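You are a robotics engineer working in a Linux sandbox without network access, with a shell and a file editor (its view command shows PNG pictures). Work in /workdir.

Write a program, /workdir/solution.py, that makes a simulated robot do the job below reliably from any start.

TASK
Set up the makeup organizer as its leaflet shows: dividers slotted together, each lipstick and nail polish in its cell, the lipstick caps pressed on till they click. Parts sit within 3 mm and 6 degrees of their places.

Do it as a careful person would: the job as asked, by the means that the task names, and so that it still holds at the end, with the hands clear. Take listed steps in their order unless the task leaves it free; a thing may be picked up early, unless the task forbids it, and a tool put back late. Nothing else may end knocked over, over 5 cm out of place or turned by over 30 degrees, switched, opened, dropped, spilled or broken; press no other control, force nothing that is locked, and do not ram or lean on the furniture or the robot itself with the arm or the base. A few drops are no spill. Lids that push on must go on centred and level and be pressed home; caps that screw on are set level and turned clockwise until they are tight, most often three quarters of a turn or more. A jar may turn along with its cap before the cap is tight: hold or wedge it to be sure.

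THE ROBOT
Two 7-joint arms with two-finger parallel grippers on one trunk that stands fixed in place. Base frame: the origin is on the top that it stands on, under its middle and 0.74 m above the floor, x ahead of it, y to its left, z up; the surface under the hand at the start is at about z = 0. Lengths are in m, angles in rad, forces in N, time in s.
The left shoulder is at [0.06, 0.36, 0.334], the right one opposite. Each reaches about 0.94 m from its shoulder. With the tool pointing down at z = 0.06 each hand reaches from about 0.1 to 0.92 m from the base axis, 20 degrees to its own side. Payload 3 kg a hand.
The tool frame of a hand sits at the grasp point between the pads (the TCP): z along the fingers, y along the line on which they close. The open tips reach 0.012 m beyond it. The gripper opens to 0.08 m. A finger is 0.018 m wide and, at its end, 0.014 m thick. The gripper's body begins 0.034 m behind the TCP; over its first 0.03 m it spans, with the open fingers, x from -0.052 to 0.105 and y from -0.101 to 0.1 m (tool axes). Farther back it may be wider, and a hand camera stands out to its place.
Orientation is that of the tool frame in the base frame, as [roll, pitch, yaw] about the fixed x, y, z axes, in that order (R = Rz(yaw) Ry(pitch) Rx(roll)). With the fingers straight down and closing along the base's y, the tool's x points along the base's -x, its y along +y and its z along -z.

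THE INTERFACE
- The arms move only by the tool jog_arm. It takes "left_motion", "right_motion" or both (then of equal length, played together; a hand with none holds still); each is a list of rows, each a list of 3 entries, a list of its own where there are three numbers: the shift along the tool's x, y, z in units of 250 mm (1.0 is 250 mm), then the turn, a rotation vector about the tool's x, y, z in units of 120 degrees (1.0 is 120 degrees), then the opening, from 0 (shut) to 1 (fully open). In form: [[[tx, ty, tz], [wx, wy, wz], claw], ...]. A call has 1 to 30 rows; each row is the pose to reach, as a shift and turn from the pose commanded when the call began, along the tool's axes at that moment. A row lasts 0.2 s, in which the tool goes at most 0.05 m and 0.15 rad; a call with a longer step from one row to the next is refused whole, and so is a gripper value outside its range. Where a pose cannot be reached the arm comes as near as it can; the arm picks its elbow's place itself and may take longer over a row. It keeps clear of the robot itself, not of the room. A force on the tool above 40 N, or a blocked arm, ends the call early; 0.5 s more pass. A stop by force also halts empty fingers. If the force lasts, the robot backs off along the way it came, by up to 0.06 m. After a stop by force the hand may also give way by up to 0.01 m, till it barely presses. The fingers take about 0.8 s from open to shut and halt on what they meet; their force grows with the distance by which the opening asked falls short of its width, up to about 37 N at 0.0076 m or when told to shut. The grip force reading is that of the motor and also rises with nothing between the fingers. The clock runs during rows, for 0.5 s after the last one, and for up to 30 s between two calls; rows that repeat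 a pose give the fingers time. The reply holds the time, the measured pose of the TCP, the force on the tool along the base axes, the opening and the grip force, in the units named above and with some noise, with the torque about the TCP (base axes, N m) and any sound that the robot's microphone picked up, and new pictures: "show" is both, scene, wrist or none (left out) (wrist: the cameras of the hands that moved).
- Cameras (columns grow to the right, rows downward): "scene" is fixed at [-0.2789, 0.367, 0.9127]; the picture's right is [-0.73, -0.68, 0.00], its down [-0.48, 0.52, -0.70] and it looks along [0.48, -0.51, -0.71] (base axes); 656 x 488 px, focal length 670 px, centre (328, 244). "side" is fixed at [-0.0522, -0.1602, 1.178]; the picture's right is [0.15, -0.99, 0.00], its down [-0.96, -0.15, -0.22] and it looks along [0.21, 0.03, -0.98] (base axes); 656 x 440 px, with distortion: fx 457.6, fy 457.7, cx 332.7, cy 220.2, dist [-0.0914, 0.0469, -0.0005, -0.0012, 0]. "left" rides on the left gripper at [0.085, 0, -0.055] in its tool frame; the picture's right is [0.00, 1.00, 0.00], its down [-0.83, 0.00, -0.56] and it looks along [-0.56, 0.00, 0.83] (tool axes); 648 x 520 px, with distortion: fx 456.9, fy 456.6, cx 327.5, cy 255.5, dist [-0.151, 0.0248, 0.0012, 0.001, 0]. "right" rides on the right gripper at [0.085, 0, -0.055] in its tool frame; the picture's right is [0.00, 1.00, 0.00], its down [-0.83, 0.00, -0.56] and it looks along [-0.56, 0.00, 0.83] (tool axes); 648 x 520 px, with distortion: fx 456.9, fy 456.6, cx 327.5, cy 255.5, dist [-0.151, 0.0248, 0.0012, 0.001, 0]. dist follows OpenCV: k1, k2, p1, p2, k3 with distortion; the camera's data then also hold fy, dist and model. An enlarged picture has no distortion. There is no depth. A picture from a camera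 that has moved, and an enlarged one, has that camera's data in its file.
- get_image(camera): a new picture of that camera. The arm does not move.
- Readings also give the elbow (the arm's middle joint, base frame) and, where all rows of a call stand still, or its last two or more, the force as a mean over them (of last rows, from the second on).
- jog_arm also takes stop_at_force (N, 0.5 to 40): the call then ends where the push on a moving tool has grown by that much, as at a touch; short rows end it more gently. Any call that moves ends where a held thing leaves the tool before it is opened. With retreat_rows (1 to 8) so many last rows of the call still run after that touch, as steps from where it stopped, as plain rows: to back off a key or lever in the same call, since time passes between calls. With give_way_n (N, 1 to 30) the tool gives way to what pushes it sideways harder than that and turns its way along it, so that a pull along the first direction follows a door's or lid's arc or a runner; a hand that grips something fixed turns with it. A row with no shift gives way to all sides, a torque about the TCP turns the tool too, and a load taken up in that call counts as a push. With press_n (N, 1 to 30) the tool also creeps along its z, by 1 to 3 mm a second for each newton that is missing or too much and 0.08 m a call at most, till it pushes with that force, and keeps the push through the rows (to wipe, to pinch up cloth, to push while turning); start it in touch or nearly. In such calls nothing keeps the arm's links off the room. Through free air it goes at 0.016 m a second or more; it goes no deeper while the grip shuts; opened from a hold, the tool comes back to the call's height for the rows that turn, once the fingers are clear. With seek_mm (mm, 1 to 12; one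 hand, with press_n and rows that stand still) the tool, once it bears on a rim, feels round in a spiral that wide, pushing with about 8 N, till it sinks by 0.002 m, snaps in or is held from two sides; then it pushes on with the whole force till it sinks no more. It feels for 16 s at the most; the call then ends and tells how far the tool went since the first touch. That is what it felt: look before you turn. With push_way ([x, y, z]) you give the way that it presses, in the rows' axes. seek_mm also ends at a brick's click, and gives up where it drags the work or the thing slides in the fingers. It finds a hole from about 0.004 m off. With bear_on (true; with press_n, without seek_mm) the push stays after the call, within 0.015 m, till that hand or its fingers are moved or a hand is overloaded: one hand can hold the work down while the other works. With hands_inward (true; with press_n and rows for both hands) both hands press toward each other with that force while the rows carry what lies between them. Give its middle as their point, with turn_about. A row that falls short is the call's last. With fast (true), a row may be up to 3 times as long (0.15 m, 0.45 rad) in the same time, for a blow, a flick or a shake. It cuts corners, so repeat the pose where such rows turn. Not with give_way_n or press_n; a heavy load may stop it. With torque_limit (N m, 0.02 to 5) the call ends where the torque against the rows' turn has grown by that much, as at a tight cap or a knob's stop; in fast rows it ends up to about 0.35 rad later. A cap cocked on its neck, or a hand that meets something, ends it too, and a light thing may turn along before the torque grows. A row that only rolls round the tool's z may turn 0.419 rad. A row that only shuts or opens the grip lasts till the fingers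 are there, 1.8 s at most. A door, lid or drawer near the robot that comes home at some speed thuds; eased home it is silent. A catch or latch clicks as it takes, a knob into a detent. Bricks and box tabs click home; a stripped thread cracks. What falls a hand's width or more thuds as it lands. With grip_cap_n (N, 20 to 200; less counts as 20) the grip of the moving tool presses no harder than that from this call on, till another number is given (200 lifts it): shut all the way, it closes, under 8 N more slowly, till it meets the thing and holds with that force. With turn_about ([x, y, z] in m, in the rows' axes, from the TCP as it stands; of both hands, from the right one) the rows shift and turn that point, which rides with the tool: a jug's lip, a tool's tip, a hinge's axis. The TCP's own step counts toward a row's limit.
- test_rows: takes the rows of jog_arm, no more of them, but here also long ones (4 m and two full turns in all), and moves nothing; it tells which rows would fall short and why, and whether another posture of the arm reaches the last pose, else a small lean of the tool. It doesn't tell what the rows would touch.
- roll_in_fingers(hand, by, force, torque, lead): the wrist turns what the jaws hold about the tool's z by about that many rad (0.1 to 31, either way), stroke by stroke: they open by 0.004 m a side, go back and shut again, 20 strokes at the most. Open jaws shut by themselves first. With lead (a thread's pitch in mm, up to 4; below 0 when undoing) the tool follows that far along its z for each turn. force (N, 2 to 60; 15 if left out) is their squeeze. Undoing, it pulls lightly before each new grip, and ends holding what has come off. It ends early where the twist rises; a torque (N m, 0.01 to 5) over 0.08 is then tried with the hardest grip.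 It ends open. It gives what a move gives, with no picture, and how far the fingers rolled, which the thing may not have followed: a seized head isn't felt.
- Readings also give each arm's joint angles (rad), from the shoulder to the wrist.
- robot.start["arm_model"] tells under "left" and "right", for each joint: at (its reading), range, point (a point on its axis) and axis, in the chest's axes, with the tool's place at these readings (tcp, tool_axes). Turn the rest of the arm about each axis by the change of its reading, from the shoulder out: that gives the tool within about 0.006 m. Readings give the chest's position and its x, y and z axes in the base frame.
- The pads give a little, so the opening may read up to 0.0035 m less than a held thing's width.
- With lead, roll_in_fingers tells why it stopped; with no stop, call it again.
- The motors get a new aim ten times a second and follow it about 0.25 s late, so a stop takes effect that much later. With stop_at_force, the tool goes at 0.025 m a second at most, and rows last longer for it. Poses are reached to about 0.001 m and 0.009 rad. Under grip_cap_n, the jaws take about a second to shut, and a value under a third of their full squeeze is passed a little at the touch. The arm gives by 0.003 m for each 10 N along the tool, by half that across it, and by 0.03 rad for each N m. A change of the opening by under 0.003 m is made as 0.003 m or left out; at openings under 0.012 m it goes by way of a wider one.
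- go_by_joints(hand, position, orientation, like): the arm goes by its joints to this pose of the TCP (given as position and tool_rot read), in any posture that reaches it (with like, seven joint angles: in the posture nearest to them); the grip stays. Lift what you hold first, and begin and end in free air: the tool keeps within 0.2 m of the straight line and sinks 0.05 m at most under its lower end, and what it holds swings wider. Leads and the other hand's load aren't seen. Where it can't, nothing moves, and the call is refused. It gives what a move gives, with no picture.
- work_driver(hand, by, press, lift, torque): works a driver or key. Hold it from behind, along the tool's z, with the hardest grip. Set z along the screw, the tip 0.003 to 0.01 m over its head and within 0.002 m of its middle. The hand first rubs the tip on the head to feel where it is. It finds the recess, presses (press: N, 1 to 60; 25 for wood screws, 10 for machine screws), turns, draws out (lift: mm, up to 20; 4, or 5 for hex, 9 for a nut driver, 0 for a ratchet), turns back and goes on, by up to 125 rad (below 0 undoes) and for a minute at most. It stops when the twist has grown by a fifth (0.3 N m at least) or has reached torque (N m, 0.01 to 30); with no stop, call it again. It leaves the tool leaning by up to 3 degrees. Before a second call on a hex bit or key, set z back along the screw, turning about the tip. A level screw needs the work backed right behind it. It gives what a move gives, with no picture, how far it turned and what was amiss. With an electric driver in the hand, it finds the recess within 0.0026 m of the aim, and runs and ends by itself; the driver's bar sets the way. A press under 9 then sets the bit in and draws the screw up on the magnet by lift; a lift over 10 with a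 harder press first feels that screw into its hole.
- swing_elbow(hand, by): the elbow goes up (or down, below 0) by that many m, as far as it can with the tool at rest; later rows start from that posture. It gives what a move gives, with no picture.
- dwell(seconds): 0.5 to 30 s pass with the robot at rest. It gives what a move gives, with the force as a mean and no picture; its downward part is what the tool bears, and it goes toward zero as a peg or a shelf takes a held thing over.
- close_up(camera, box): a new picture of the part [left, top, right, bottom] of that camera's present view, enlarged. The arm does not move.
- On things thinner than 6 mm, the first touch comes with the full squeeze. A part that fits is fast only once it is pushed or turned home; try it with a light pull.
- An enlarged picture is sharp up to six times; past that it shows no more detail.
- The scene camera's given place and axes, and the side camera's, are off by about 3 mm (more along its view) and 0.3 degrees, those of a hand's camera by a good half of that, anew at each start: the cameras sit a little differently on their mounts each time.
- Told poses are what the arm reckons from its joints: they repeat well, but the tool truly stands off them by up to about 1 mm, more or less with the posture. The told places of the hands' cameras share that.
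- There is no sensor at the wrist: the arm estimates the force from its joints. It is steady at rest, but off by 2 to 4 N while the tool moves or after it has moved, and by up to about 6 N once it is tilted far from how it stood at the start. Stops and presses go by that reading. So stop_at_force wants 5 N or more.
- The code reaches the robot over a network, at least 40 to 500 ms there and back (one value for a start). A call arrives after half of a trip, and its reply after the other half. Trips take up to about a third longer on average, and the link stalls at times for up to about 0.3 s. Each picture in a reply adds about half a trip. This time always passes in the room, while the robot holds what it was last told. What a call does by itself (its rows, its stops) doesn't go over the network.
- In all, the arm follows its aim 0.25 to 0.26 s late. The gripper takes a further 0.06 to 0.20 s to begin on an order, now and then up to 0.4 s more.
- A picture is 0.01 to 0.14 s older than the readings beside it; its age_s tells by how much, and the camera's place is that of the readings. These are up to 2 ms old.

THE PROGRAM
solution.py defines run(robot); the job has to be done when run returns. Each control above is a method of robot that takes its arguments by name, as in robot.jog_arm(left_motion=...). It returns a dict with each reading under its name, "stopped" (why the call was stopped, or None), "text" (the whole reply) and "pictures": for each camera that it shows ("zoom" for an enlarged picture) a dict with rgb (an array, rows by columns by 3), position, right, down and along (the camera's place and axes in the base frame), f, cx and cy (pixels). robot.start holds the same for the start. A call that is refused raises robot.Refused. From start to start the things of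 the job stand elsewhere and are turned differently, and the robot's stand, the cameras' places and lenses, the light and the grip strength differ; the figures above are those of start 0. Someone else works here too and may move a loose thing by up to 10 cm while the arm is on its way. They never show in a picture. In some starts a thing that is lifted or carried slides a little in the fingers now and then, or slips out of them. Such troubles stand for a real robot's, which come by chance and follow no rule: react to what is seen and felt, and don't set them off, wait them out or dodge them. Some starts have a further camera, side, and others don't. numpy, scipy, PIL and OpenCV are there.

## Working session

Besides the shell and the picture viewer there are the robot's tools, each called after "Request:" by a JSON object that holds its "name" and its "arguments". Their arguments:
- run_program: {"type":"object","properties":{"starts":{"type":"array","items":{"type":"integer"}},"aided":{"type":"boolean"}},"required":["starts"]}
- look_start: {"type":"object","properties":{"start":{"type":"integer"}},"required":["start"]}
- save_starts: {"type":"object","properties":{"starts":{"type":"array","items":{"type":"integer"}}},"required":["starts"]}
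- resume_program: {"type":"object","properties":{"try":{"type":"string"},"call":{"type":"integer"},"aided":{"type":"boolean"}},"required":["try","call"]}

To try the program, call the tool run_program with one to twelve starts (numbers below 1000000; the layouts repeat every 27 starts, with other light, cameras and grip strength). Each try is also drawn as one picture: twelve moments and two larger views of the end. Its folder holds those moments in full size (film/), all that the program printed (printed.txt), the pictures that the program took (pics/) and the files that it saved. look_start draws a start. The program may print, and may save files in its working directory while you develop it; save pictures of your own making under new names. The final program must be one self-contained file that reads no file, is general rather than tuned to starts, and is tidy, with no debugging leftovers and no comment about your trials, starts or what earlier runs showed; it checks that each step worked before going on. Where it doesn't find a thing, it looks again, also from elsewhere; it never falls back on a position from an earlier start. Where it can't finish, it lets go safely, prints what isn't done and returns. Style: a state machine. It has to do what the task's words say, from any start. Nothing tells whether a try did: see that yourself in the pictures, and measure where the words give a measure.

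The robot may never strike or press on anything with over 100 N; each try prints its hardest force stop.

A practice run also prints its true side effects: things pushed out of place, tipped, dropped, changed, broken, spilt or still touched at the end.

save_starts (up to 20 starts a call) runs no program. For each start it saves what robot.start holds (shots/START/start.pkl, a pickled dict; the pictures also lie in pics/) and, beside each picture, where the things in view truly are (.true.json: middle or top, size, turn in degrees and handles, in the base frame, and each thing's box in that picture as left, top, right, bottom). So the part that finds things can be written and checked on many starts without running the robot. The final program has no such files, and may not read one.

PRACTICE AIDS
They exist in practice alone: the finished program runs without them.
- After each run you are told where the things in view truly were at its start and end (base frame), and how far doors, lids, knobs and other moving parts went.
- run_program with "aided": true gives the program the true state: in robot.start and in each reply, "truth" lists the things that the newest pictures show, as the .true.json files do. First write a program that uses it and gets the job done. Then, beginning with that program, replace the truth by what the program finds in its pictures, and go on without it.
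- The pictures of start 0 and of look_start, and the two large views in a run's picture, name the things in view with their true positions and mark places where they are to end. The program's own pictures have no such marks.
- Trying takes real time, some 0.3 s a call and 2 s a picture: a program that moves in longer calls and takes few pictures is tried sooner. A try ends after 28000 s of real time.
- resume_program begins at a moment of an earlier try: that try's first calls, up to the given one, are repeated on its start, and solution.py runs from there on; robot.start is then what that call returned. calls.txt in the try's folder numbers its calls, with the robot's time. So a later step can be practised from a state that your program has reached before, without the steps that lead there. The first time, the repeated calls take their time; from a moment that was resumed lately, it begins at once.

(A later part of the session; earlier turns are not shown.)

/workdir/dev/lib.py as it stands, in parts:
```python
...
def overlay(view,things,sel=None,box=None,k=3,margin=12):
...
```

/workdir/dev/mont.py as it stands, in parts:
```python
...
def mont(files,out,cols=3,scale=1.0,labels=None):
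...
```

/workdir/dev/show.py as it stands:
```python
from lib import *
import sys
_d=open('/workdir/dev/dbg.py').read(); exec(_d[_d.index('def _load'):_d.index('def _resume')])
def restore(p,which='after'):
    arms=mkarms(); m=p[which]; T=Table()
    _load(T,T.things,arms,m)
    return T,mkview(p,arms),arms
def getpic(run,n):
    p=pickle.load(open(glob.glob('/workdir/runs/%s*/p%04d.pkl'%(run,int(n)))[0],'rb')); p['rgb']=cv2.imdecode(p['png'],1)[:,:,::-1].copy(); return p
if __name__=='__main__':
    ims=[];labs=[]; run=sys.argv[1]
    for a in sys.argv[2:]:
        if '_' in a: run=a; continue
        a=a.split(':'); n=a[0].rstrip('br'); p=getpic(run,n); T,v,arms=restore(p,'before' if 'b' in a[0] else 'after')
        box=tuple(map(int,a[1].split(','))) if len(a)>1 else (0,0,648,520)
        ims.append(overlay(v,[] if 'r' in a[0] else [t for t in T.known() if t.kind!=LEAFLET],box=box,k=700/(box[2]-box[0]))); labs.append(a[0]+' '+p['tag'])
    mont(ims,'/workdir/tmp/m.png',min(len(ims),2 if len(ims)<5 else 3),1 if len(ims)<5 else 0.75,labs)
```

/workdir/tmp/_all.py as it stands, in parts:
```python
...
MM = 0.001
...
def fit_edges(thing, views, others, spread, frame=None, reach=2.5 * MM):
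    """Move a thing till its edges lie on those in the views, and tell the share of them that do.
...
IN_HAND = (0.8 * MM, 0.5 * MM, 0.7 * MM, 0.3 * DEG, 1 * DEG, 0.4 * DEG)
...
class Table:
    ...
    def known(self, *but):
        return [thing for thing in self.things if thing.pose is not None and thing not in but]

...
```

Request:
{"name": "run_program", "arguments": {"starts": [4,5,6,7,8,9,10,1], "aided": true}}

```text
start 4: the program ran to its end; ended at 1589 s after 953 calls; force stops 0; side effects: mk short2 is still touched; picture: runs/018_start4/film.png
truly, at the start (base frame, m): makeup organizer middle [0.385, -0.09, 0.017], turned 40.0 degrees; long divider middle [0.362, 0.104, 0.022], turned -115.0 degrees; short divider middle [0.326, 0.121, 0.022], turned -115.0 degrees; short divider middle [0.29, 0.138, 0.022], turned -115.0 degrees; short divider middle [0.253, 0.155, 0.022], turned -115.0 degrees; red lipstick middle [0.398, -0.319, 0.033], turned -154.0 degrees; red nail polish middle [0.496, -0.369, 0.036], turned -161.0 degrees; pink lipstick middle [0.146, 0.026, 0.033], turned 172.0 degrees; pink nail polish middle [0.193, -0.165, 0.036], turned -112.0 degrees; orange lipstick middle [0.296, -0.243, 0.033], turned -162.0 degrees; orange nail polish middle [0.312, -0.331, 0.036], turned -47.0 degrees; purple lipstick middle [0.513, -0.527, 0.033], turned 45.0 degrees; purple nail polish middle [0.377, -0.223, 0.036], turned 164.0 degrees; lipstick cap middle [0.24, -0.475, 0.012], turned -10.0 degrees; lipstick cap middle [0.244, -0.047, 0.012], turned -14.0 degrees; lipstick cap middle [0.459, -0.496, 0.012], turned 103.0 degrees
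truly, at the end (base frame, m): makeup organizer middle [0.386, -0.09, 0.017], turned 40.0 degrees; long divider middle [0.388, -0.093, 0.024], turned 40.0 degrees; short divider middle [0.416, -0.064, 0.024], turned 130.0 degrees; short divider middle [0.355, -0.116, 0.024], turned 130.0 degrees; short divider middle [0.385, -0.089, 0.046], turned 130.0 degrees; red lipstick middle [0.353, -0.143, 0.043], turned 96.0 degrees; red nail polish middle [0.496, -0.369, 0.036], turned -161.0 degrees; pink lipstick middle [0.384, -0.118, 0.043], turned 167.0 degrees; pink nail polish middle [0.193, -0.165, 0.036], turned -112.0 degrees; orange lipstick middle [0.413, -0.093, 0.043], turned -32.0 degrees; orange nail polish middle [0.312, -0.331, 0.036], turned -47.0 degrees; purple lipstick middle [0.444, -0.066, 0.043], turned 55.0 degrees; purple nail polish middle [0.349, 0.3, 0.036], turned -105.0 degrees; lipstick cap middle [0.384, -0.118, 0.063], turned 70.0 degrees; lipstick cap middle [0.25, 0.003, 0.012], turned 93.0 degrees; lipstick cap middle [0.477, 0.2, 0.012], turned 30.0 degrees
setback: the lipstick cap did not go in
setback: the short divider did not go in
setback: the short divider did not go in
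setback: the short divider did not go in
setback: things near the short divider have moved
setback: the left arm found no way
setback: things near the short divider have moved
setback: the short divider did not go in
END stopped by dev hook
END t=1589 real=1899 setbacks=8

start 5: the program ran to its end; ended at 961 s after 576 calls; force stops 0; side effects: none; picture: runs/018_start5/film.png
truly, at the start (base frame, m): makeup organizer middle [0.322, -0.127, 0.017], turned -85.0 degrees; long divider middle [0.376, 0.137, 0.022], turned -109.0 degrees; short divider middle [0.339, 0.15, 0.022], turned -109.0 degrees; short divider middle [0.301, 0.163, 0.022], turned -109.0 degrees; short divider middle [0.263, 0.176, 0.022], turned -109.0 degrees; red lipstick middle [0.197, -0.313, 0.033], turned -64.0 degrees; red nail polish middle [0.365, -0.416, 0.036], turned 146.0 degrees; pink lipstick middle [0.343, -0.264, 0.033], turned 93.0 degrees; pink nail polish middle [0.281, -0.37, 0.036], turned 97.0 degrees; orange lipstick middle [0.292, -0.279, 0.033], turned 97.0 degrees; orange nail polish middle [0.316, -0.474, 0.036], turned -19.0 degrees; purple lipstick middle [0.126, -0.073, 0.033], turned -126.0 degrees; purple nail polish middle [0.423, -0.483, 0.036], turned 58.0 degrees; lipstick cap middle [0.42, 0.015, 0.012], turned 54.0 degrees; lipstick cap middle [0.195, -0.15, 0.012], turned 89.0 degrees; lipstick cap middle [0.413, -0.238, 0.012], turned 127.0 degrees
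truly, at the end (base frame, m): makeup organizer middle [0.322, -0.127, 0.017], turned -85.0 degrees; long divider middle [0.318, -0.127, 0.024], turned -85.0 degrees; short divider middle [0.326, -0.167, 0.024], turned 5.0 degrees; short divider middle [0.318, -0.087, 0.024], turned 4.0 degrees; short divider middle [0.322, -0.127, 0.024], turned 5.0 degrees; red lipstick middle [0.298, -0.069, 0.043], turned -165.0 degrees; red nail polish middle [0.365, -0.416, 0.036], turned 146.0 degrees; pink lipstick middle [0.3, -0.108, 0.043], turned 37.0 degrees; pink nail polish middle [0.281, -0.37, 0.036], turned 97.0 degrees; orange lipstick middle [0.304, -0.148, 0.043], turned -94.0 degrees; orange nail polish middle [0.316, -0.474, 0.036], turned -19.0 degrees; purple lipstick middle [0.306, -0.187, 0.043], turned 13.0 degrees; purple nail polish middle [0.423, -0.483, 0.036], turned 58.0 degrees; lipstick cap middle [0.298, -0.069, 0.063], turned 38.0 degrees; lipstick cap middle [0.195, -0.15, 0.012], turned 89.0 degrees; lipstick cap middle [0.3, -0.108, 0.063], turned 50.0 degrees
setback: the lipstick cap did not go in
setback: no way to take the lipstick cap
setback: no way to take the lipstick cap
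setback: no way to take the lipstick cap
setback: no way to take the lipstick cap
setback: no way to take the lipstick cap
setback: no way to take the lipstick cap
setback: no way to take the lipstick cap
END stopped by dev hook
END t=961 real=1146 setbacks=8

start 6: the program ran to its end; ended at 642 s after 377 calls; force stops 0; side effects: none; picture: runs/018_start6/film.png
truly, at the start (base frame, m): makeup organizer middle [0.364, -0.065, 0.017], turned -83.0 degrees; long divider middle [0.456, 0.097, 0.022], turned -91.0 degrees; short divider middle [0.416, 0.098, 0.022], turned -91.0 degrees; short divider middle [0.376, 0.098, 0.022], turned -91.0 degrees; short divider middle [0.336, 0.099, 0.022], turned -91.0 degrees; red lipstick middle [0.148, -0.481, 0.033], turned 47.0 degrees; red nail polish middle [0.327, -0.273, 0.036], turned -64.0 degrees; pink lipstick middle [0.261, 0.043, 0.033], turned 77.0 degrees; pink nail polish middle [0.41, -0.442, 0.036], turned -79.0 degrees; orange lipstick middle [0.394, -0.514, 0.033], turned -35.0 degrees; orange nail polish middle [0.2, -0.121, 0.036], turned 27.0 degrees; purple lipstick middle [0.33, -0.195, 0.033], turned -40.0 degrees; purple nail polish middle [0.271, -0.503, 0.036], turned -78.0 degrees; lipstick cap middle [0.203, -0.465, 0.012], turned -68.0 degrees; lipstick cap middle [0.403, -0.375, 0.012], turned 150.0 degrees; lipstick cap middle [0.252, -0.298, 0.012], turned 147.0 degrees
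truly, at the end (base frame, m): makeup organizer middle [0.364, -0.066, 0.017], turned -83.0 degrees; long divider middle [0.36, -0.066, 0.024], turned -83.0 degrees; short divider middle [0.364, -0.066, 0.024], turned 7.0 degrees; short divider middle [0.36, -0.026, 0.024], turned 7.0 degrees; short divider middle [0.369, -0.106, 0.024], turned 7.0 degrees; red lipstick middle [0.337, -0.008, 0.043], turned 162.0 degrees; red nail polish middle [0.327, -0.273, 0.036], turned -64.0 degrees; pink lipstick middle [0.342, -0.049, 0.043], turned 173.0 degrees; pink nail polish middle [0.41, -0.442, 0.036], turned -79.0 degrees; orange lipstick middle [0.347, -0.088, 0.043], turned 74.0 degrees; orange nail polish middle [0.2, -0.121, 0.036], turned 27.0 degrees; purple lipstick middle [0.351, -0.128, 0.043], turned -3.0 degrees; purple nail polish middle [0.271, -0.503, 0.036], turned -78.0 degrees; lipstick cap middle [0.203, -0.465, 0.012], turned -68.0 degrees; lipstick cap middle [0.403, -0.375, 0.012], turned 150.0 degrees; lipstick cap middle [0.252, -0.298, 0.012], turned 147.0 degrees
setback: the end of a cap could not be seen
setback: the end of a cap could not be seen
setback: the end of a cap could not be seen
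setback: the end of a cap could not be seen
setback: the end of a cap could not be seen
setback: the end of a cap could not be seen
setback: the end of a cap could not be seen
setback: the end of a cap could not be seen
END stopped by dev hook
END t=641 real=763 setbacks=8

start 7: the program ran to its end; ended at 638 s after 358 calls; force stops 0; side effects: none; picture: runs/018_start7/film.png
truly, at the start (base frame, m): makeup organizer middle [0.317, -0.011, 0.017], turned 178.0 degrees; long divider middle [0.388, 0.14, 0.022], turned -113.0 degrees; short divider middle [0.352, 0.156, 0.022], turned -113.0 degrees; short divider middle [0.315, 0.171, 0.022], turned -113.0 degrees; short divider middle [0.278, 0.187, 0.022], turned -113.0 degrees; red lipstick middle [0.398, -0.319, 0.033], turned 140.0 degrees; red nail polish middle [0.386, -0.444, 0.036], turned -109.0 degrees; pink lipstick middle [0.233, -0.167, 0.033], turned 152.0 degrees; pink nail polish middle [0.238, -0.48, 0.036], turned -5.0 degrees; orange lipstick middle [0.178, -0.202, 0.033], turned -28.0 degrees; orange nail polish middle [0.357, -0.105, 0.036], turned -75.0 degrees; purple lipstick middle [0.294, -0.339, 0.033], turned -125.0 degrees; purple nail polish middle [0.365, -0.232, 0.036], turned 38.0 degrees; lipstick cap middle [0.311, 0.069, 0.012], turned 161.0 degrees; lipstick cap middle [0.336, -0.531, 0.012], turned -63.0 degrees; lipstick cap middle [0.266, -0.106, 0.012], turned 132.0 degrees
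truly, at the end (base frame, m): makeup organizer middle [0.316, -0.011, 0.017], turned 178.0 degrees; long divider middle [0.316, -0.007, 0.024], turned 177.0 degrees; short divider middle [0.356, -0.013, 0.024], turned -92.0 degrees; short divider middle [0.316, -0.011, 0.024], turned -92.0 degrees; short divider middle [0.277, -0.009, 0.024], turned -92.0 degrees; red lipstick middle [0.377, 0.006, 0.043], turned -87.0 degrees; red nail polish middle [0.386, -0.444, 0.036], turned -109.0 degrees; pink lipstick middle [0.337, 0.008, 0.043], turned 90.0 degrees; pink nail polish middle [0.238, -0.48, 0.036], turned -5.0 degrees; orange lipstick middle [0.298, 0.01, 0.043], turned -106.0 degrees; orange nail polish middle [0.357, -0.105, 0.036], turned -75.0 degrees; purple lipstick middle [0.259, 0.011, 0.043], turned 142.0 degrees; purple nail polish middle [0.365, -0.232, 0.036], turned 38.0 degrees; lipstick cap middle [0.311, 0.069, 0.012], turned 161.0 degrees; lipstick cap middle [0.336, -0.531, 0.012], turned -63.0 degrees; lipstick cap middle [0.266, -0.106, 0.012], turned 132.0 degrees
setback: the end of a cap could not be seen
setback: the end of a cap could not be seen
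setback: the end of a cap could not be seen
setback: the end of a cap could not be seen
setback: the end of a cap could not be seen
setback: the end of a cap could not be seen
setback: the end of a cap could not be seen
setback: the end of a cap could not be seen
END stopped by dev hook
END t=637 real=776 setbacks=8

start 8: the program ran to its end; ended at 1449 s after 759 calls; force stops 0; side effects: mk cap2 is still touched; picture: runs/018_start8/film.png
truly, at the start (base frame, m): makeup organizer middle [0.283, 0.03, 0.017], turned -86.0 degrees; long divider middle [0.419, 0.204, 0.022], turned -82.0 degrees; short divider middle [0.379, 0.199, 0.022], turned -82.0 degrees; short divider middle [0.34, 0.193, 0.022], turned -82.0 degrees; short divider middle [0.3, 0.187, 0.022], turned -82.0 degrees; red lipstick middle [0.269, -0.342, 0.033], turned -158.0 degrees; red nail polish middle [0.458, 0.054, 0.036], turned -58.0 degrees; pink lipstick middle [0.459, -0.055, 0.033], turned 87.0 degrees; pink nail polish middle [0.257, -0.16, 0.036], turned -97.0 degrees; orange lipstick middle [0.21, -0.325, 0.033], turned -20.0 degrees; orange nail polish middle [0.387, -0.241, 0.036], turned -76.0 degrees; purple lipstick middle [0.392, 0.071, 0.033], turned 91.0 degrees; purple nail polish middle [0.355, -0.332, 0.036], turned -39.0 degrees; lipstick cap middle [0.209, -0.105, 0.012], turned 94.0 degrees; lipstick cap middle [0.386, -0.004, 0.012], turned -147.0 degrees; lipstick cap middle [0.361, -0.43, 0.012], turned 114.0 degrees
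truly, at the end (base frame, m): makeup organizer middle [0.283, 0.029, 0.017], turned -86.0 degrees; long divider middle [0.279, 0.029, 0.024], turned -87.0 degrees; short divider middle [0.281, 0.069, 0.024], turned 4.0 degrees; short divider middle [0.285, -0.011, 0.024], turned 4.0 degrees; short divider middle [0.283, 0.029, 0.024], turned 4.0 degrees; red lipstick middle [0.26, 0.088, 0.043], turned 41.0 degrees; red nail polish middle [0.458, 0.054, 0.036], turned -58.0 degrees; pink lipstick middle [0.262, 0.048, 0.043], turned 150.0 degrees; pink nail polish middle [0.257, -0.16, 0.036], turned -97.0 degrees; orange lipstick middle [0.265, 0.007, 0.043], turned -122.0 degrees; orange nail polish middle [0.387, -0.241, 0.036], turned -76.0 degrees; purple lipstick middle [0.267, -0.032, 0.043], turned 169.0 degrees; purple nail polish middle [0.355, -0.332, 0.036], turned -39.0 degrees; lipstick cap middle [0.262, 0.048, 0.063], turned -43.0 degrees; lipstick cap middle [0.26, 0.088, 0.063], turned 76.0 degrees; lipstick cap middle [0.257, -0.389, 0.114], turned -110.0 degrees
setback: things near the lipstick cap have moved
setback: the lipstick cap did not go in
setback: the right arm found no way
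setback: the right arm found no way
setback: the right arm found no way
setback: the right arm found no way
setback: the right arm found no way
setback: the right arm found no way
END stopped by dev hook
END t=1449 real=1626 setbacks=8

start 9: the program ran to its end; ended at 1222 s after 652 calls; force stops 0; side effects: none; picture: runs/018_start9/film.png
truly, at the start (base frame, m): makeup organizer middle [0.288, -0.089, 0.017], turned 48.0 degrees; long divider middle [0.38, 0.177, 0.022], turned -60.0 degrees; short divider middle [0.345, 0.158, 0.022], turned -60.0 degrees; short divider middle [0.31, 0.138, 0.022], turned -60.0 degrees; short divider middle [0.276, 0.118, 0.022], turned -60.0 degrees; red lipstick middle [0.529, -0.388, 0.033], turned -83.0 degrees; red nail polish middle [0.45, -0.038, 0.036], turned -5.0 degrees; pink lipstick middle [0.46, -0.12, 0.033], turned 175.0 degrees; pink nail polish middle [0.352, -0.317, 0.036], turned -147.0 degrees; orange lipstick middle [0.328, -0.573, 0.033], turned -131.0 degrees; orange nail polish middle [0.353, -0.427, 0.036], turned 9.0 degrees; purple lipstick middle [0.248, -0.38, 0.033], turned 143.0 degrees; purple nail polish middle [0.144, -0.138, 0.036], turned 114.0 degrees; lipstick cap middle [0.233, -0.545, 0.012], turned -163.0 degrees; lipstick cap middle [0.295, -0.431, 0.012], turned 173.0 degrees; lipstick cap middle [0.226, -0.302, 0.012], turned -168.0 degrees
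truly, at the end (base frame, m): makeup organizer middle [0.287, -0.089, 0.017], turned 48.0 degrees; long divider middle [0.29, -0.092, 0.024], turned -132.0 degrees; short divider middle [0.287, -0.089, 0.024], turned 138.0 degrees; short divider middle [0.261, -0.119, 0.024], turned 138.0 degrees; short divider middle [0.314, -0.059, 0.024], turned 138.0 degrees; red lipstick middle [0.263, -0.148, 0.043], turned 69.0 degrees; red nail polish middle [0.45, -0.038, 0.036], turned -5.0 degrees; pink lipstick middle [0.29, -0.117, 0.043], turned -167.0 degrees; pink nail polish middle [0.352, -0.317, 0.036], turned -147.0 degrees; orange lipstick middle [0.315, -0.088, 0.043], turned 7.0 degrees; orange nail polish middle [0.353, -0.427, 0.036], turned 9.0 degrees; purple lipstick middle [0.343, -0.059, 0.043], turned 176.0 degrees; purple nail polish middle [0.144, -0.138, 0.036], turned 114.0 degrees; lipstick cap middle [0.29, -0.117, 0.063], turned 15.0 degrees; lipstick cap middle [0.295, -0.431, 0.012], turned 173.0 degrees; lipstick cap middle [0.276, -0.329, 0.012], turned -88.0 degrees
setback: the short divider did not go in
setback: the lipstick cap did not go in
setback: the lipstick cap did not go in
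setback: the lipstick cap did not go in
setback: the lipstick cap did not go in
setback: the lipstick cap did not go in
setback: the lipstick cap did not go in
setback: the fingers did not close on the lipstick cap
END stopped by dev hook
END t=1222 real=1364 setbacks=8

start 10: the program ran to its end; ended at 2083 s after 1112 calls; force stops 0; side effects: none; picture: runs/018_start10/film.png
truly, at the start (base frame, m): makeup organizer middle [0.337, 0.002, 0.017], turned -89.0 degrees; long divider middle [0.499, 0.233, 0.022], turned -113.0 degrees; short divider middle [0.462, 0.248, 0.022], turned -113.0 degrees; short divider middle [0.426, 0.264, 0.022], turned -113.0 degrees; short divider middle [0.389, 0.279, 0.022], turned -113.0 degrees; red lipstick middle [0.219, -0.333, 0.033], turned 70.0 degrees; red nail polish middle [0.271, 0.161, 0.036], turned -38.0 degrees; pink lipstick middle [0.385, -0.194, 0.033], turned -153.0 degrees; pink nail polish middle [0.277, -0.163, 0.036], turned 3.0 degrees; orange lipstick middle [0.179, -0.09, 0.033], turned 157.0 degrees; orange nail polish middle [0.208, 0.058, 0.036], turned -131.0 degrees; purple lipstick middle [0.403, -0.261, 0.033], turned -9.0 degrees; purple nail polish middle [0.292, -0.263, 0.036], turned -21.0 degrees; lipstick cap middle [0.23, -0.034, 0.012], turned 17.0 degrees; lipstick cap middle [0.428, -0.102, 0.012], turned 28.0 degrees; lipstick cap middle [0.161, -0.147, 0.012], turned 153.0 degrees
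truly, at the end (base frame, m): makeup organizer middle [0.337, 0.001, 0.017], turned -88.0 degrees; long divider middle [0.333, 0.001, 0.024], turned -89.0 degrees; short divider middle [0.337, 0.001, 0.024], turned 1.0 degrees; short divider middle [0.338, -0.039, 0.024], turned 2.0 degrees; short divider middle [0.336, 0.041, 0.024], turned 1.0 degrees; red lipstick middle [0.318, 0.06, 0.043], turned 11.0 degrees; red nail polish middle [0.352, 0.062, 0.046], turned 0.0 degrees; pink lipstick middle [0.318, 0.021, 0.043], turned -121.0 degrees; pink nail polish middle [0.352, 0.022, 0.046], turned 180.0 degrees; orange lipstick middle [0.318, -0.019, 0.043], turned -171.0 degrees; orange nail polish middle [0.355, -0.019, 0.046], turned -88.0 degrees; purple lipstick middle [0.319, -0.061, 0.043], turned -157.0 degrees; purple nail polish middle [0.356, -0.058, 0.046], turned 1.0 degrees; lipstick cap middle [0.318, -0.019, 0.063], turned -141.0 degrees; lipstick cap middle [0.318, 0.021, 0.063], turned 47.0 degrees; lipstick cap middle [0.319, -0.061, 0.063], turned 160.0 degrees
setback: the lipstick cap is not where it was
setback: the lipstick cap slipped out of the fingers
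setback: the red nail polish slipped out of the fingers
setback: things near the pink nail polish have moved
END t=2083 real=2398 setbacks=4

start 1: the program ran to its end; ended at 1336 s after 667 calls; force stops 0; side effects: none; picture: runs/018_start1/film.png
truly, at the start (base frame, m): makeup organizer middle [0.232, -0.134, 0.017], turned -9.0 degrees; long divider middle [0.4, 0.158, 0.022], turned -127.0 degrees; short divider middle [0.368, 0.182, 0.022], turned -127.0 degrees; short divider middle [0.336, 0.206, 0.022], turned -127.0 degrees; short divider middle [0.303, 0.23, 0.022], turned -127.0 degrees; red lipstick middle [0.552, -0.437, 0.033], turned -24.0 degrees; red nail polish middle [0.388, -0.28, 0.036], turned -120.0 degrees; pink lipstick middle [0.177, 0.076, 0.033], turned -46.0 degrees; pink nail polish middle [0.257, -0.015, 0.036], turned -42.0 degrees; orange lipstick middle [0.303, -0.236, 0.033], turned -138.0 degrees; orange nail polish middle [0.438, -0.074, 0.036], turned -99.0 degrees; purple lipstick middle [0.404, -0.015, 0.033], turned -27.0 degrees; purple nail polish middle [0.42, -0.444, 0.036], turned 166.0 degrees; lipstick cap middle [0.21, -0.33, 0.012], turned 80.0 degrees; lipstick cap middle [0.302, -0.418, 0.012], turned 13.0 degrees; lipstick cap middle [0.072, -0.117, 0.012], turned 18.0 degrees
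truly, at the end (base frame, m): makeup organizer middle [0.231, -0.134, 0.017], turned -9.0 degrees; long divider middle [0.23, -0.137, 0.024], turned -8.0 degrees; short divider middle [0.231, -0.133, 0.024], turned 81.0 degrees; short divider middle [0.271, -0.139, 0.024], turned 81.0 degrees; short divider middle [0.191, -0.128, 0.024], turned 81.0 degrees; red lipstick middle [0.169, -0.144, 0.043], turned 162.0 degrees; red nail polish middle [0.388, -0.28, 0.036], turned -120.0 degrees; pink lipstick middle [0.208, -0.151, 0.043], turned -25.0 degrees; pink nail polish middle [0.257, -0.015, 0.036], turned -42.0 degrees; orange lipstick middle [0.249, -0.158, 0.043], turned 4.0 degrees; orange nail polish middle [0.438, -0.074, 0.036], turned -99.0 degrees; purple lipstick middle [0.287, -0.162, 0.043], turned -66.0 degrees; purple nail polish middle [0.42, -0.444, 0.036], turned 166.0 degrees; lipstick cap middle [0.208, -0.151, 0.063], turned 33.0 degrees; lipstick cap middle [0.249, -0.158, 0.063], turned 50.0 degrees; lipstick cap middle [0.072, -0.117, 0.012], turned 18.0 degrees
setback: the short divider did not go in
setback: the short divider did not go in
setback: the left arm found no way
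setback: no way to take the lipstick cap
setback: no way to take the lipstick cap
setback: no way to take the lipstick cap
setback: no way to take the lipstick cap
setback: no way to take the lipstick cap
END stopped by dev hook
END t=1334 real=1407 setbacks=8
```

```bash
cd /workdir/dev; ./sm 018 1900
```

```text
== 018_start1: |#78 long L0|in 0.2; #116 short L0|in -0.2; #154 short R12|short s=0.89 [0.4 -0.2 -0.3](-0.06 1.07 0.18) [-0.1 -0.6 -0.4] 1/0 SLIP|in 18.9|!!short|in 23.1|!!short|in 1.0; #237 short R12|in 1.1; #277 red lip R38|in 0.8; #313 pink lip L25|in 0.7; #348 orange lip L0|in 0.6; #382 purple lip L0|in 0.1; #435 cap R46|in 10.3|pr 1.4 True; #496 cap L52|REFUSED go_by_joints it found no way there; nothing moved|go_by_joints missed L[1.307 0.665 0.059 1.808 2.119 0.347 0.705] [-0.234  0.023  0.257 -0.023 -0.023 -0.101 -0.131] None|REFUSED go_by_joints it found no way there; nothing moved|go_by_joints missed L[1.307 0.665 0.059 1.808 2.119 0.347 0.705] [-0.235  0.023  0.259 -0.023 -0.025 -0.101 -0.127] None|REFUSED go_by_joints it found no way there; nothing moved|go_by_joints missed L[1.307 0.665 0.059 1.808 2.119 0.347 0.705] [-0.235  0.023  0.259 -0.023 -0.025 -0.101 -0.127] None|REFUSED go_by_joints it found no way there; nothing moved|go_by_joints missed L[1.307 0.665 0.059 1.808 2.119 0.347 0.705] [-0.235  0.023  0.259 -0.023 -0.025 -0.101 -0.127] None|!!left arm found no way; #505 cap R52|REFUSED go_by_joints it found no way there; nothing moved|go_by_joints missed R[ 1.111 -0.086 -0.377  3.003 -0.584  1.104 -0.118] [-0.401  0.002  0.391 -0.005  0.038 -0.018 -0.027] None|REFUSED go_by_joints it found no way there; nothing moved|in 9.8|pr 0.0 True; #578 cap R38|SD599 cap R38; #608 cap R52|in 10.3|pr 0.7 True|setback: no way to take the cap|setback: no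 way to take the cap|setback: no way to take the cap|setback: no way to take the cap|setback: no way to take the cap|END stopped by dev hook|END t=1334 real=1407 setbacks=8|
== 018_start10: |#74 long R0|in 0.5; #118 short R0|in 0.0; #158 short R0|in 1.2; #198 short R0|in 0.6; #239 red lip L38|in 0.4; #282 pink lip L0|in 0.7; #315 orange lip L0|in 0.4; #348 purple lip L0|in 0.1; #393 cap R46|in 10.2|pr 0.6 True; #455 cap L38|LOST cap|!!cap is not where it was|SEARCH #469 [773s] |FOUND cap [97.0 -85.3 11.9] up [-1.  0.  0.]  [1.0 -0.3 -0.1] 90/90; #483 cap L0|SD503 cap L0; #512 cap R38|in 10.3|pr -0.0 True; #569 cap L38|SD593 cap L38; #602 cap R46|LOST cap|!!cap slipped out of the fingers|SEARCH #623 [1050s] |FOUND cap [399.3 -347.4 12.0] up [-1.  0.  0.]  [0.3 -0.4 -0.0] 90/90; #632 cap R38|cap s=0.87 [1.4 0.2 -0.3](0.09 -3.95 -0.21) [0.0 -0.9 -0.8] 86/90 SLIP|cap s=0.83 [-1.1 0.0 0.4](0.06 3.79 -0.12) [0.2 -0.5 0.3] 0/0 SLIP|in 9.9|pr 0.0 True; #692 cap L25|SD715 cap L25; #724 cap R46|in 9.5|pr 0.3 True; #781 red pol R0|in 0.5; #817 pink pol L0|in 0.5; #857 orange pol R0|in -1.0; #896 purple pol L0|in -0.2; #942 red pol R0|LOST red pol|!!red pol slipped out of the fingers|SEARCH #959 [1737s] |FOUND red pol [329.1 36.8 35.6] up [ 0. -0.  1.]  [-23.9 -26.2 -10.4] 0/0; #971 red pol R0|in 0.2; #1013 pink pol L0|in 0.6; #1058 pink pol R0|setback: things near the pink pol have moved; #1067 pink pol R0|in 0.8|END t=2083 real=2398 setbacks=4|
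== 018_start4: |#75 long R0|long s=0.67 [-0.5 0.1 0.7](0.18 2.29 -0.14) [-1.5 -0.7 -2.5] 2/0 SLIP|in 0.0; #119 short R0|in 1.1; #154 short R0|in 0.9; #192 short R0|in 1.2; #227 red lip L0|in 0.3; #267 pink lip R25|in 0.0; #303 orange lip L0|in -0.0; #342 purple lip R0|in 0.3; #397 cap R46|in 9.7|pr -0.2 True; #446 cap R46|cap s=0.79 [0.2 0.2 0.0](0.11 1.07 -0.20) [-0.5 0.0 -0.5] 1/0 SLIP|in 10.2|pr -0.6 True; #498 cap R38|cap s=0.86 [1.5 0.1 -0.3](-0.07 -4.04 0.15) [-0.5 -0.3 -0.8] 86/90 SLIP|cap s=0.84 [0.2 0.0 -0.1](0.07 -0.05 -0.14) [-0.5 -0.4 -0.9] 0/4 SLIP|cap s=0.86 [-0.4 -0.0 0.2](-0.05 -1.85 0.09) [-1.0 -0.5 -0.9] 2/4 SLIP|in 21.0|!!cap|cap s=0.87 [-1.1 0.0 0.2](0.04 6.18 -0.08) [-0.8 -1.0 -0.7] 6/6 SLIP|SD537 cap R38|cap s=0.86 [1.3 -0.0 -0.2](-0.04 -5.13 0.08) [-1.0 0.3 -1.2] 85/90 SLIP; #561 short R25|short s=0.80 [0.5 0.2 -1.5](0.05 -5.51 -0.18) [-1.1 0.8 -3.9] 5/1 SLIP|in 5.5|!!short|in 3.7|!!short|short s=0.82 [0.4 -0.1 -2.2](0.01 15.37 -0.03) [-0.7 -0.3 -0.8] 15/15 SLIP|in 13.9|!!short|in 0.4; #680 short R25|in 0.9; #735 short R25|setback: things near the short have moved; #743 purple pol L0|REFUSED go_by_joints it found no way there; nothing moved|go_by_joints missed L[-1.828  1.364  1.699  2.916 -1.393  1.396 -0.747] [-0.237 -0.668  0.298  0.056  0.421 -0.619 -0.236] None|REFUSED go_by_joints it found no way there; nothing moved|go_by_joints missed L[-1.828  1.364  1.699  2.916 -1.393  1.396 -0.747] [-0.228 -0.668  0.291  0.053  0.417 -0.616 -0.234] None|REFUSED go_by_joints it found no way there; nothing moved|go_by_joints missed L[-1.828  1.364  1.699  2.916 -1.393  1.396 -0.747] [-0.226 -0.662  0.289  0.053  0.414 -0.611 -0.23 ] None|REFUSED go_by_joints it found no way there; nothing moved|go_by_joints missed L[-1.828  1.364  1.699  2.916 -1.393  1.396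 -0.747] [-0.23  -0.676  0.294  0.053  0.421 -0.621 -0.236] None|!!left arm found no way|SD789 purple pol L0; #8
== 018_start5: |#68 long L0|in 0.5; #104 short R0|in 0.2; #146 short R0|in 0.8; #186 short L12|short s=0.89 [2.4 -0.0 -0.7](-0.01 -0.98 0.04) [-2.9 0.1 1.5] 1/0 SLIP|in 1.4; #225 red lip L25|in 0.4; #262 pink lip L0|in 0.5; #297 orange lip L12|in 0.5; #329 purple lip L0|in -0.1; #381 cap L25|SD403 cap L25; #412 cap R38|cap s=0.83 [0.2 0.1 0.3](0.08 -0.55 -0.20) [-0.4 -0.5 0.2] 0/0 SLIP|cap s=0.86 [1.0 0.0 -0.2](0.01 -3.53 -0.02) [-0.5 -0.6 -0.3] 4/0 SLIP|in 9.9|pr 0.4 True; #468 cap L12|SD492 cap L12; #501 cap R38|cap s=0.84 [0.2 0.1 -0.4](-0.03 -0.11 0.04) [0.1 -0.6 0.4] 0/0 SLIP|cap s=0.82 [0.9 0.0 -0.1](-0.00 -3.75 0.01) [0.4 0.2 0.2] 4/0 SLIP|in 19.8|!!cap|cap s=0.78 [0.2 -0.0 -0.1](0.02 -0.03 -0.03) [-0.3 0.0 -0.6] 0/3 SLIP|cap s=0.79 [0.1 -0.0 -0.1](0.01 0.03 -0.01) [0.6 0.5 -0.4] 0/3 SLIP|in 10.6|pr -0.1 True|setback: no way to take the cap|setback: no way to take the cap|setback: no way to take the cap|setback: no way to take the cap|setback: no way to take the cap|setback: no way to take the cap|setback: no way to take the cap|END stopped by dev hook|END t=961 real=1146 setbacks=8|
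== 018_start6: |#78 long R0|in 0.5; #121 short L0|in 0.1; #162 short L0|short s=0.85 [0.2 0.4 -0.7](0.43 0.52 -0.04) [-1.6 0.0 -0.1] 1/1 SLIP|in 0.7; #200 short L0|in 0.5; #236 red lip R52|in 1.0; #271 pink lip R0|in 0.8; #303 orange lip R12|orange lip s=0.80 [-0.3 0.1 2.6](0.09 -0.48 0.04) [-1.0 -0.8 -0.4] 1/0 SLIP|in 0.8; #339 purple lip L0|in 0.4|!!end of a cap could not be seen|!!end of a cap could not be seen|!!end of a cap could not be seen|!!end of a cap could not be seen|!!end of a cap could not be seen|!!end of a cap could not be seen|!!end of a cap could not be seen|!!end of a cap could not be seen|END stopped by dev hook|END t=641 real=763 setbacks=8|
== 018_start7: |#75 long R0|in 0.7; #116 short R0|short s=0.74 [0.4 0.2 1.3](0.08 -4.22 -0.07) [-0.4 -0.2 -0.3] 4/3 SLIP|in 0.1; #151 short R0|in 0.2; #186 short R0|in 0.6; #221 red lip L0|in -0.1; #262 pink lip L0|in 0.2; #292 orange lip L12|in 0.0; #322 purple lip L12|in -0.2|!!end of a cap could not be seen|!!end of a cap could not be seen|!!end of a cap could not be seen|!!end of a cap could not be seen|!!end of a cap could not be seen|!!end of a cap could not be seen|!!end of a cap could not be seen|!!end of a cap could not be seen|END stopped by dev hook|END t=637 real=776 setbacks=8|
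== 018_start8: |#82 long R0|long s=0.70 [-0.4 0.5 2.3](0.02 -0.75 0.22) [-0.9 0.0 -1.8] 1/0 SLIP|in -1.3; #124 short R0|in 0.4; #159 short R0|in 0.4; #199 short R0|in 0.4; #235 red lip L25|in 0.2; #278 pink lip R0|in 1.0; #315 orange lip L25|in 0.1; #358 purple lip R0|in 1.0; #423 cap R12|LOST cap|FOUND cap [367.6 -73.2 11.4] up [-1.    -0.    -0.003]  [-0.4 0.8 -0.6] 90/90|setback: things near the cap have moved; #439 cap L46|in 18.4|!!cap|in 9.8|pr 0.4 True; #517 red capped lip R0|in 0.2; #549 cap L0|SD573 cap L0; #582 cap L46|in 10.0|pr 0.2 True; #635 cap R25|REFUSED go_by_joints it found no way there; nothing moved|REFUSED go_by_joints it found no way there; nothing moved|go_by_joints missed R[ 0.766  0.225 -0.381  2.806  2.538 -0.468 -3.481] [-0.881 -0.01   0.896  0.051 -0.314 -0.08   0.383] None|REFUSED go_by_joints it found no way there; nothing moved|go_by_joints missed R[ 0.326  0.22   0.067  2.832  2.381 -0.508 -3.289] [-0.439 -0.011  0.45   0.03  -0.156 -0.038  0.193] None|REFUSED go_by_joints it found no way there; nothing moved|go_by_joints missed R[ 0.327  0.217  0.068  2.834  2.381 -0.507 -3.288] [-0.44  -0.006  0.449  0.027 -0.157 -0.039  0.192] None|REFUSED go_by_joints it found no way there; nothing moved|go_by_joints missed R[ 0.327  0.218  0.068  2.834  2.381 -0.507 -3.288] [-0.44  -0.007  0.449  0.027 -0.157 -0.039  0.192] None|!!right arm found no way|REFUSED go_by_joints it found no way there; nothing moved|REFUSED go_by_joints it found no way there; nothing moved|go_by_joints missed R[ 0.421  0.202 -0.011  2.832  2.403 -0.505 -3.32 ] [ 0.694  0.096 -0.773 -0.055  0.294  0.083 -0.34 ] None|REFUSED go_by_joints it found no way there; nothing moved|go_by_joints missed R[ 0.768  0.25  -0.397  2.804  2.55  -0.464 -3.49 ] [ 0.347  0.048 -0.387 -0.027  0.147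  0.042 -0.17 ] None|REFUSED go_by_joints it found no way there; nothing moved|go_by_joints missed R[ 0.768  0
== 018_start9: |#78 long R12|in 0.8; #122 short L0|in 20.8|!!short|in 0.5; #182 short L0|in 0.7; #219 short R0|in 0.2; #261 red lip R25|in 0.2; #298 pink lip L0|in 0.3; #337 orange lip R12|in 0.4; #374 purple lip R46|in 0.1; #429 cap R46|in 20.7|!!cap|in 10.1|pr 0.4 True; #503 cap R38|cap s=0.86 [1.3 0.2 -0.5](0.13 -4.17 -0.30) [-0.1 0.0 0.6] 4/1 SLIP|in 19.8|!!cap|in 18.8|!!cap|in 20.7|!!cap|in 20.2|!!cap|in 20.4|!!cap|in 10.3|pr 0.1 True; #638 cap L38|!!fingers did not close on the cap|END stopped by dev hook|END t=1222 real=1364 setbacks=8|
```

```bash
cd /workdir/dev; cat > t30.py <<'E'
from t20 import *
# overlays of the held thing: t30.py RUN n... (before = with the hold, after = as fitted)
ims=[];labs=[]; run=sys.argv[1]
for a in sys.argv[2:]:
    if '_' in a: run=a; continue
    p=getpic(run,a.rstrip('b')); T,v,arms=restore(p,'before' if 'b' in a else 'after'); th=v.arm.load
    if 'b' in a:
        th.local=th.hold; s=fit_edges(th,[v],T.known(th),IN_HAND,v.tool,1.5*MM); a+=' %.2f'%s
    v.rgb=255*(v.rgb/255.)**0.7
    ims.append(overlay(v,T.known(T.leaflet),box=(0,0,648,520),k=1)); labs.append(a)
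mont(ims,'/workdir/tmp/m.png',3,0.8,labs)
E
grep -n -B1 "SLIP" ../runs/018_start4/log.txt | grep picture | tr '\n' ' '; grep -B1 "cap.*SLIP" ../runs/018_start9/log.txt ../runs/018_start5/log.txt | grep picture | sed 's/.*start//; s/.log.txt-//' | tr '\n' ' '
```

```text
52-    #97 picture 597-    #467 picture 668-    #515 picture 673-    #521 picture 680-    #525 picture 697-    #534 picture 701-    #539 picture 756-    #581 picture 858-    #644 picture 1190-    #878 picture 9    #531 picture 5    #437 picture 5    #441 picture 5    #528 picture 5    #532 picture 5    #541 picture 5    #544 picture 
```

```bash
cd /workdir/dev; python3 t30.py 018_start4 515b 515 525b 018_start5 441b 441 532b
```

```text
(no output)
```

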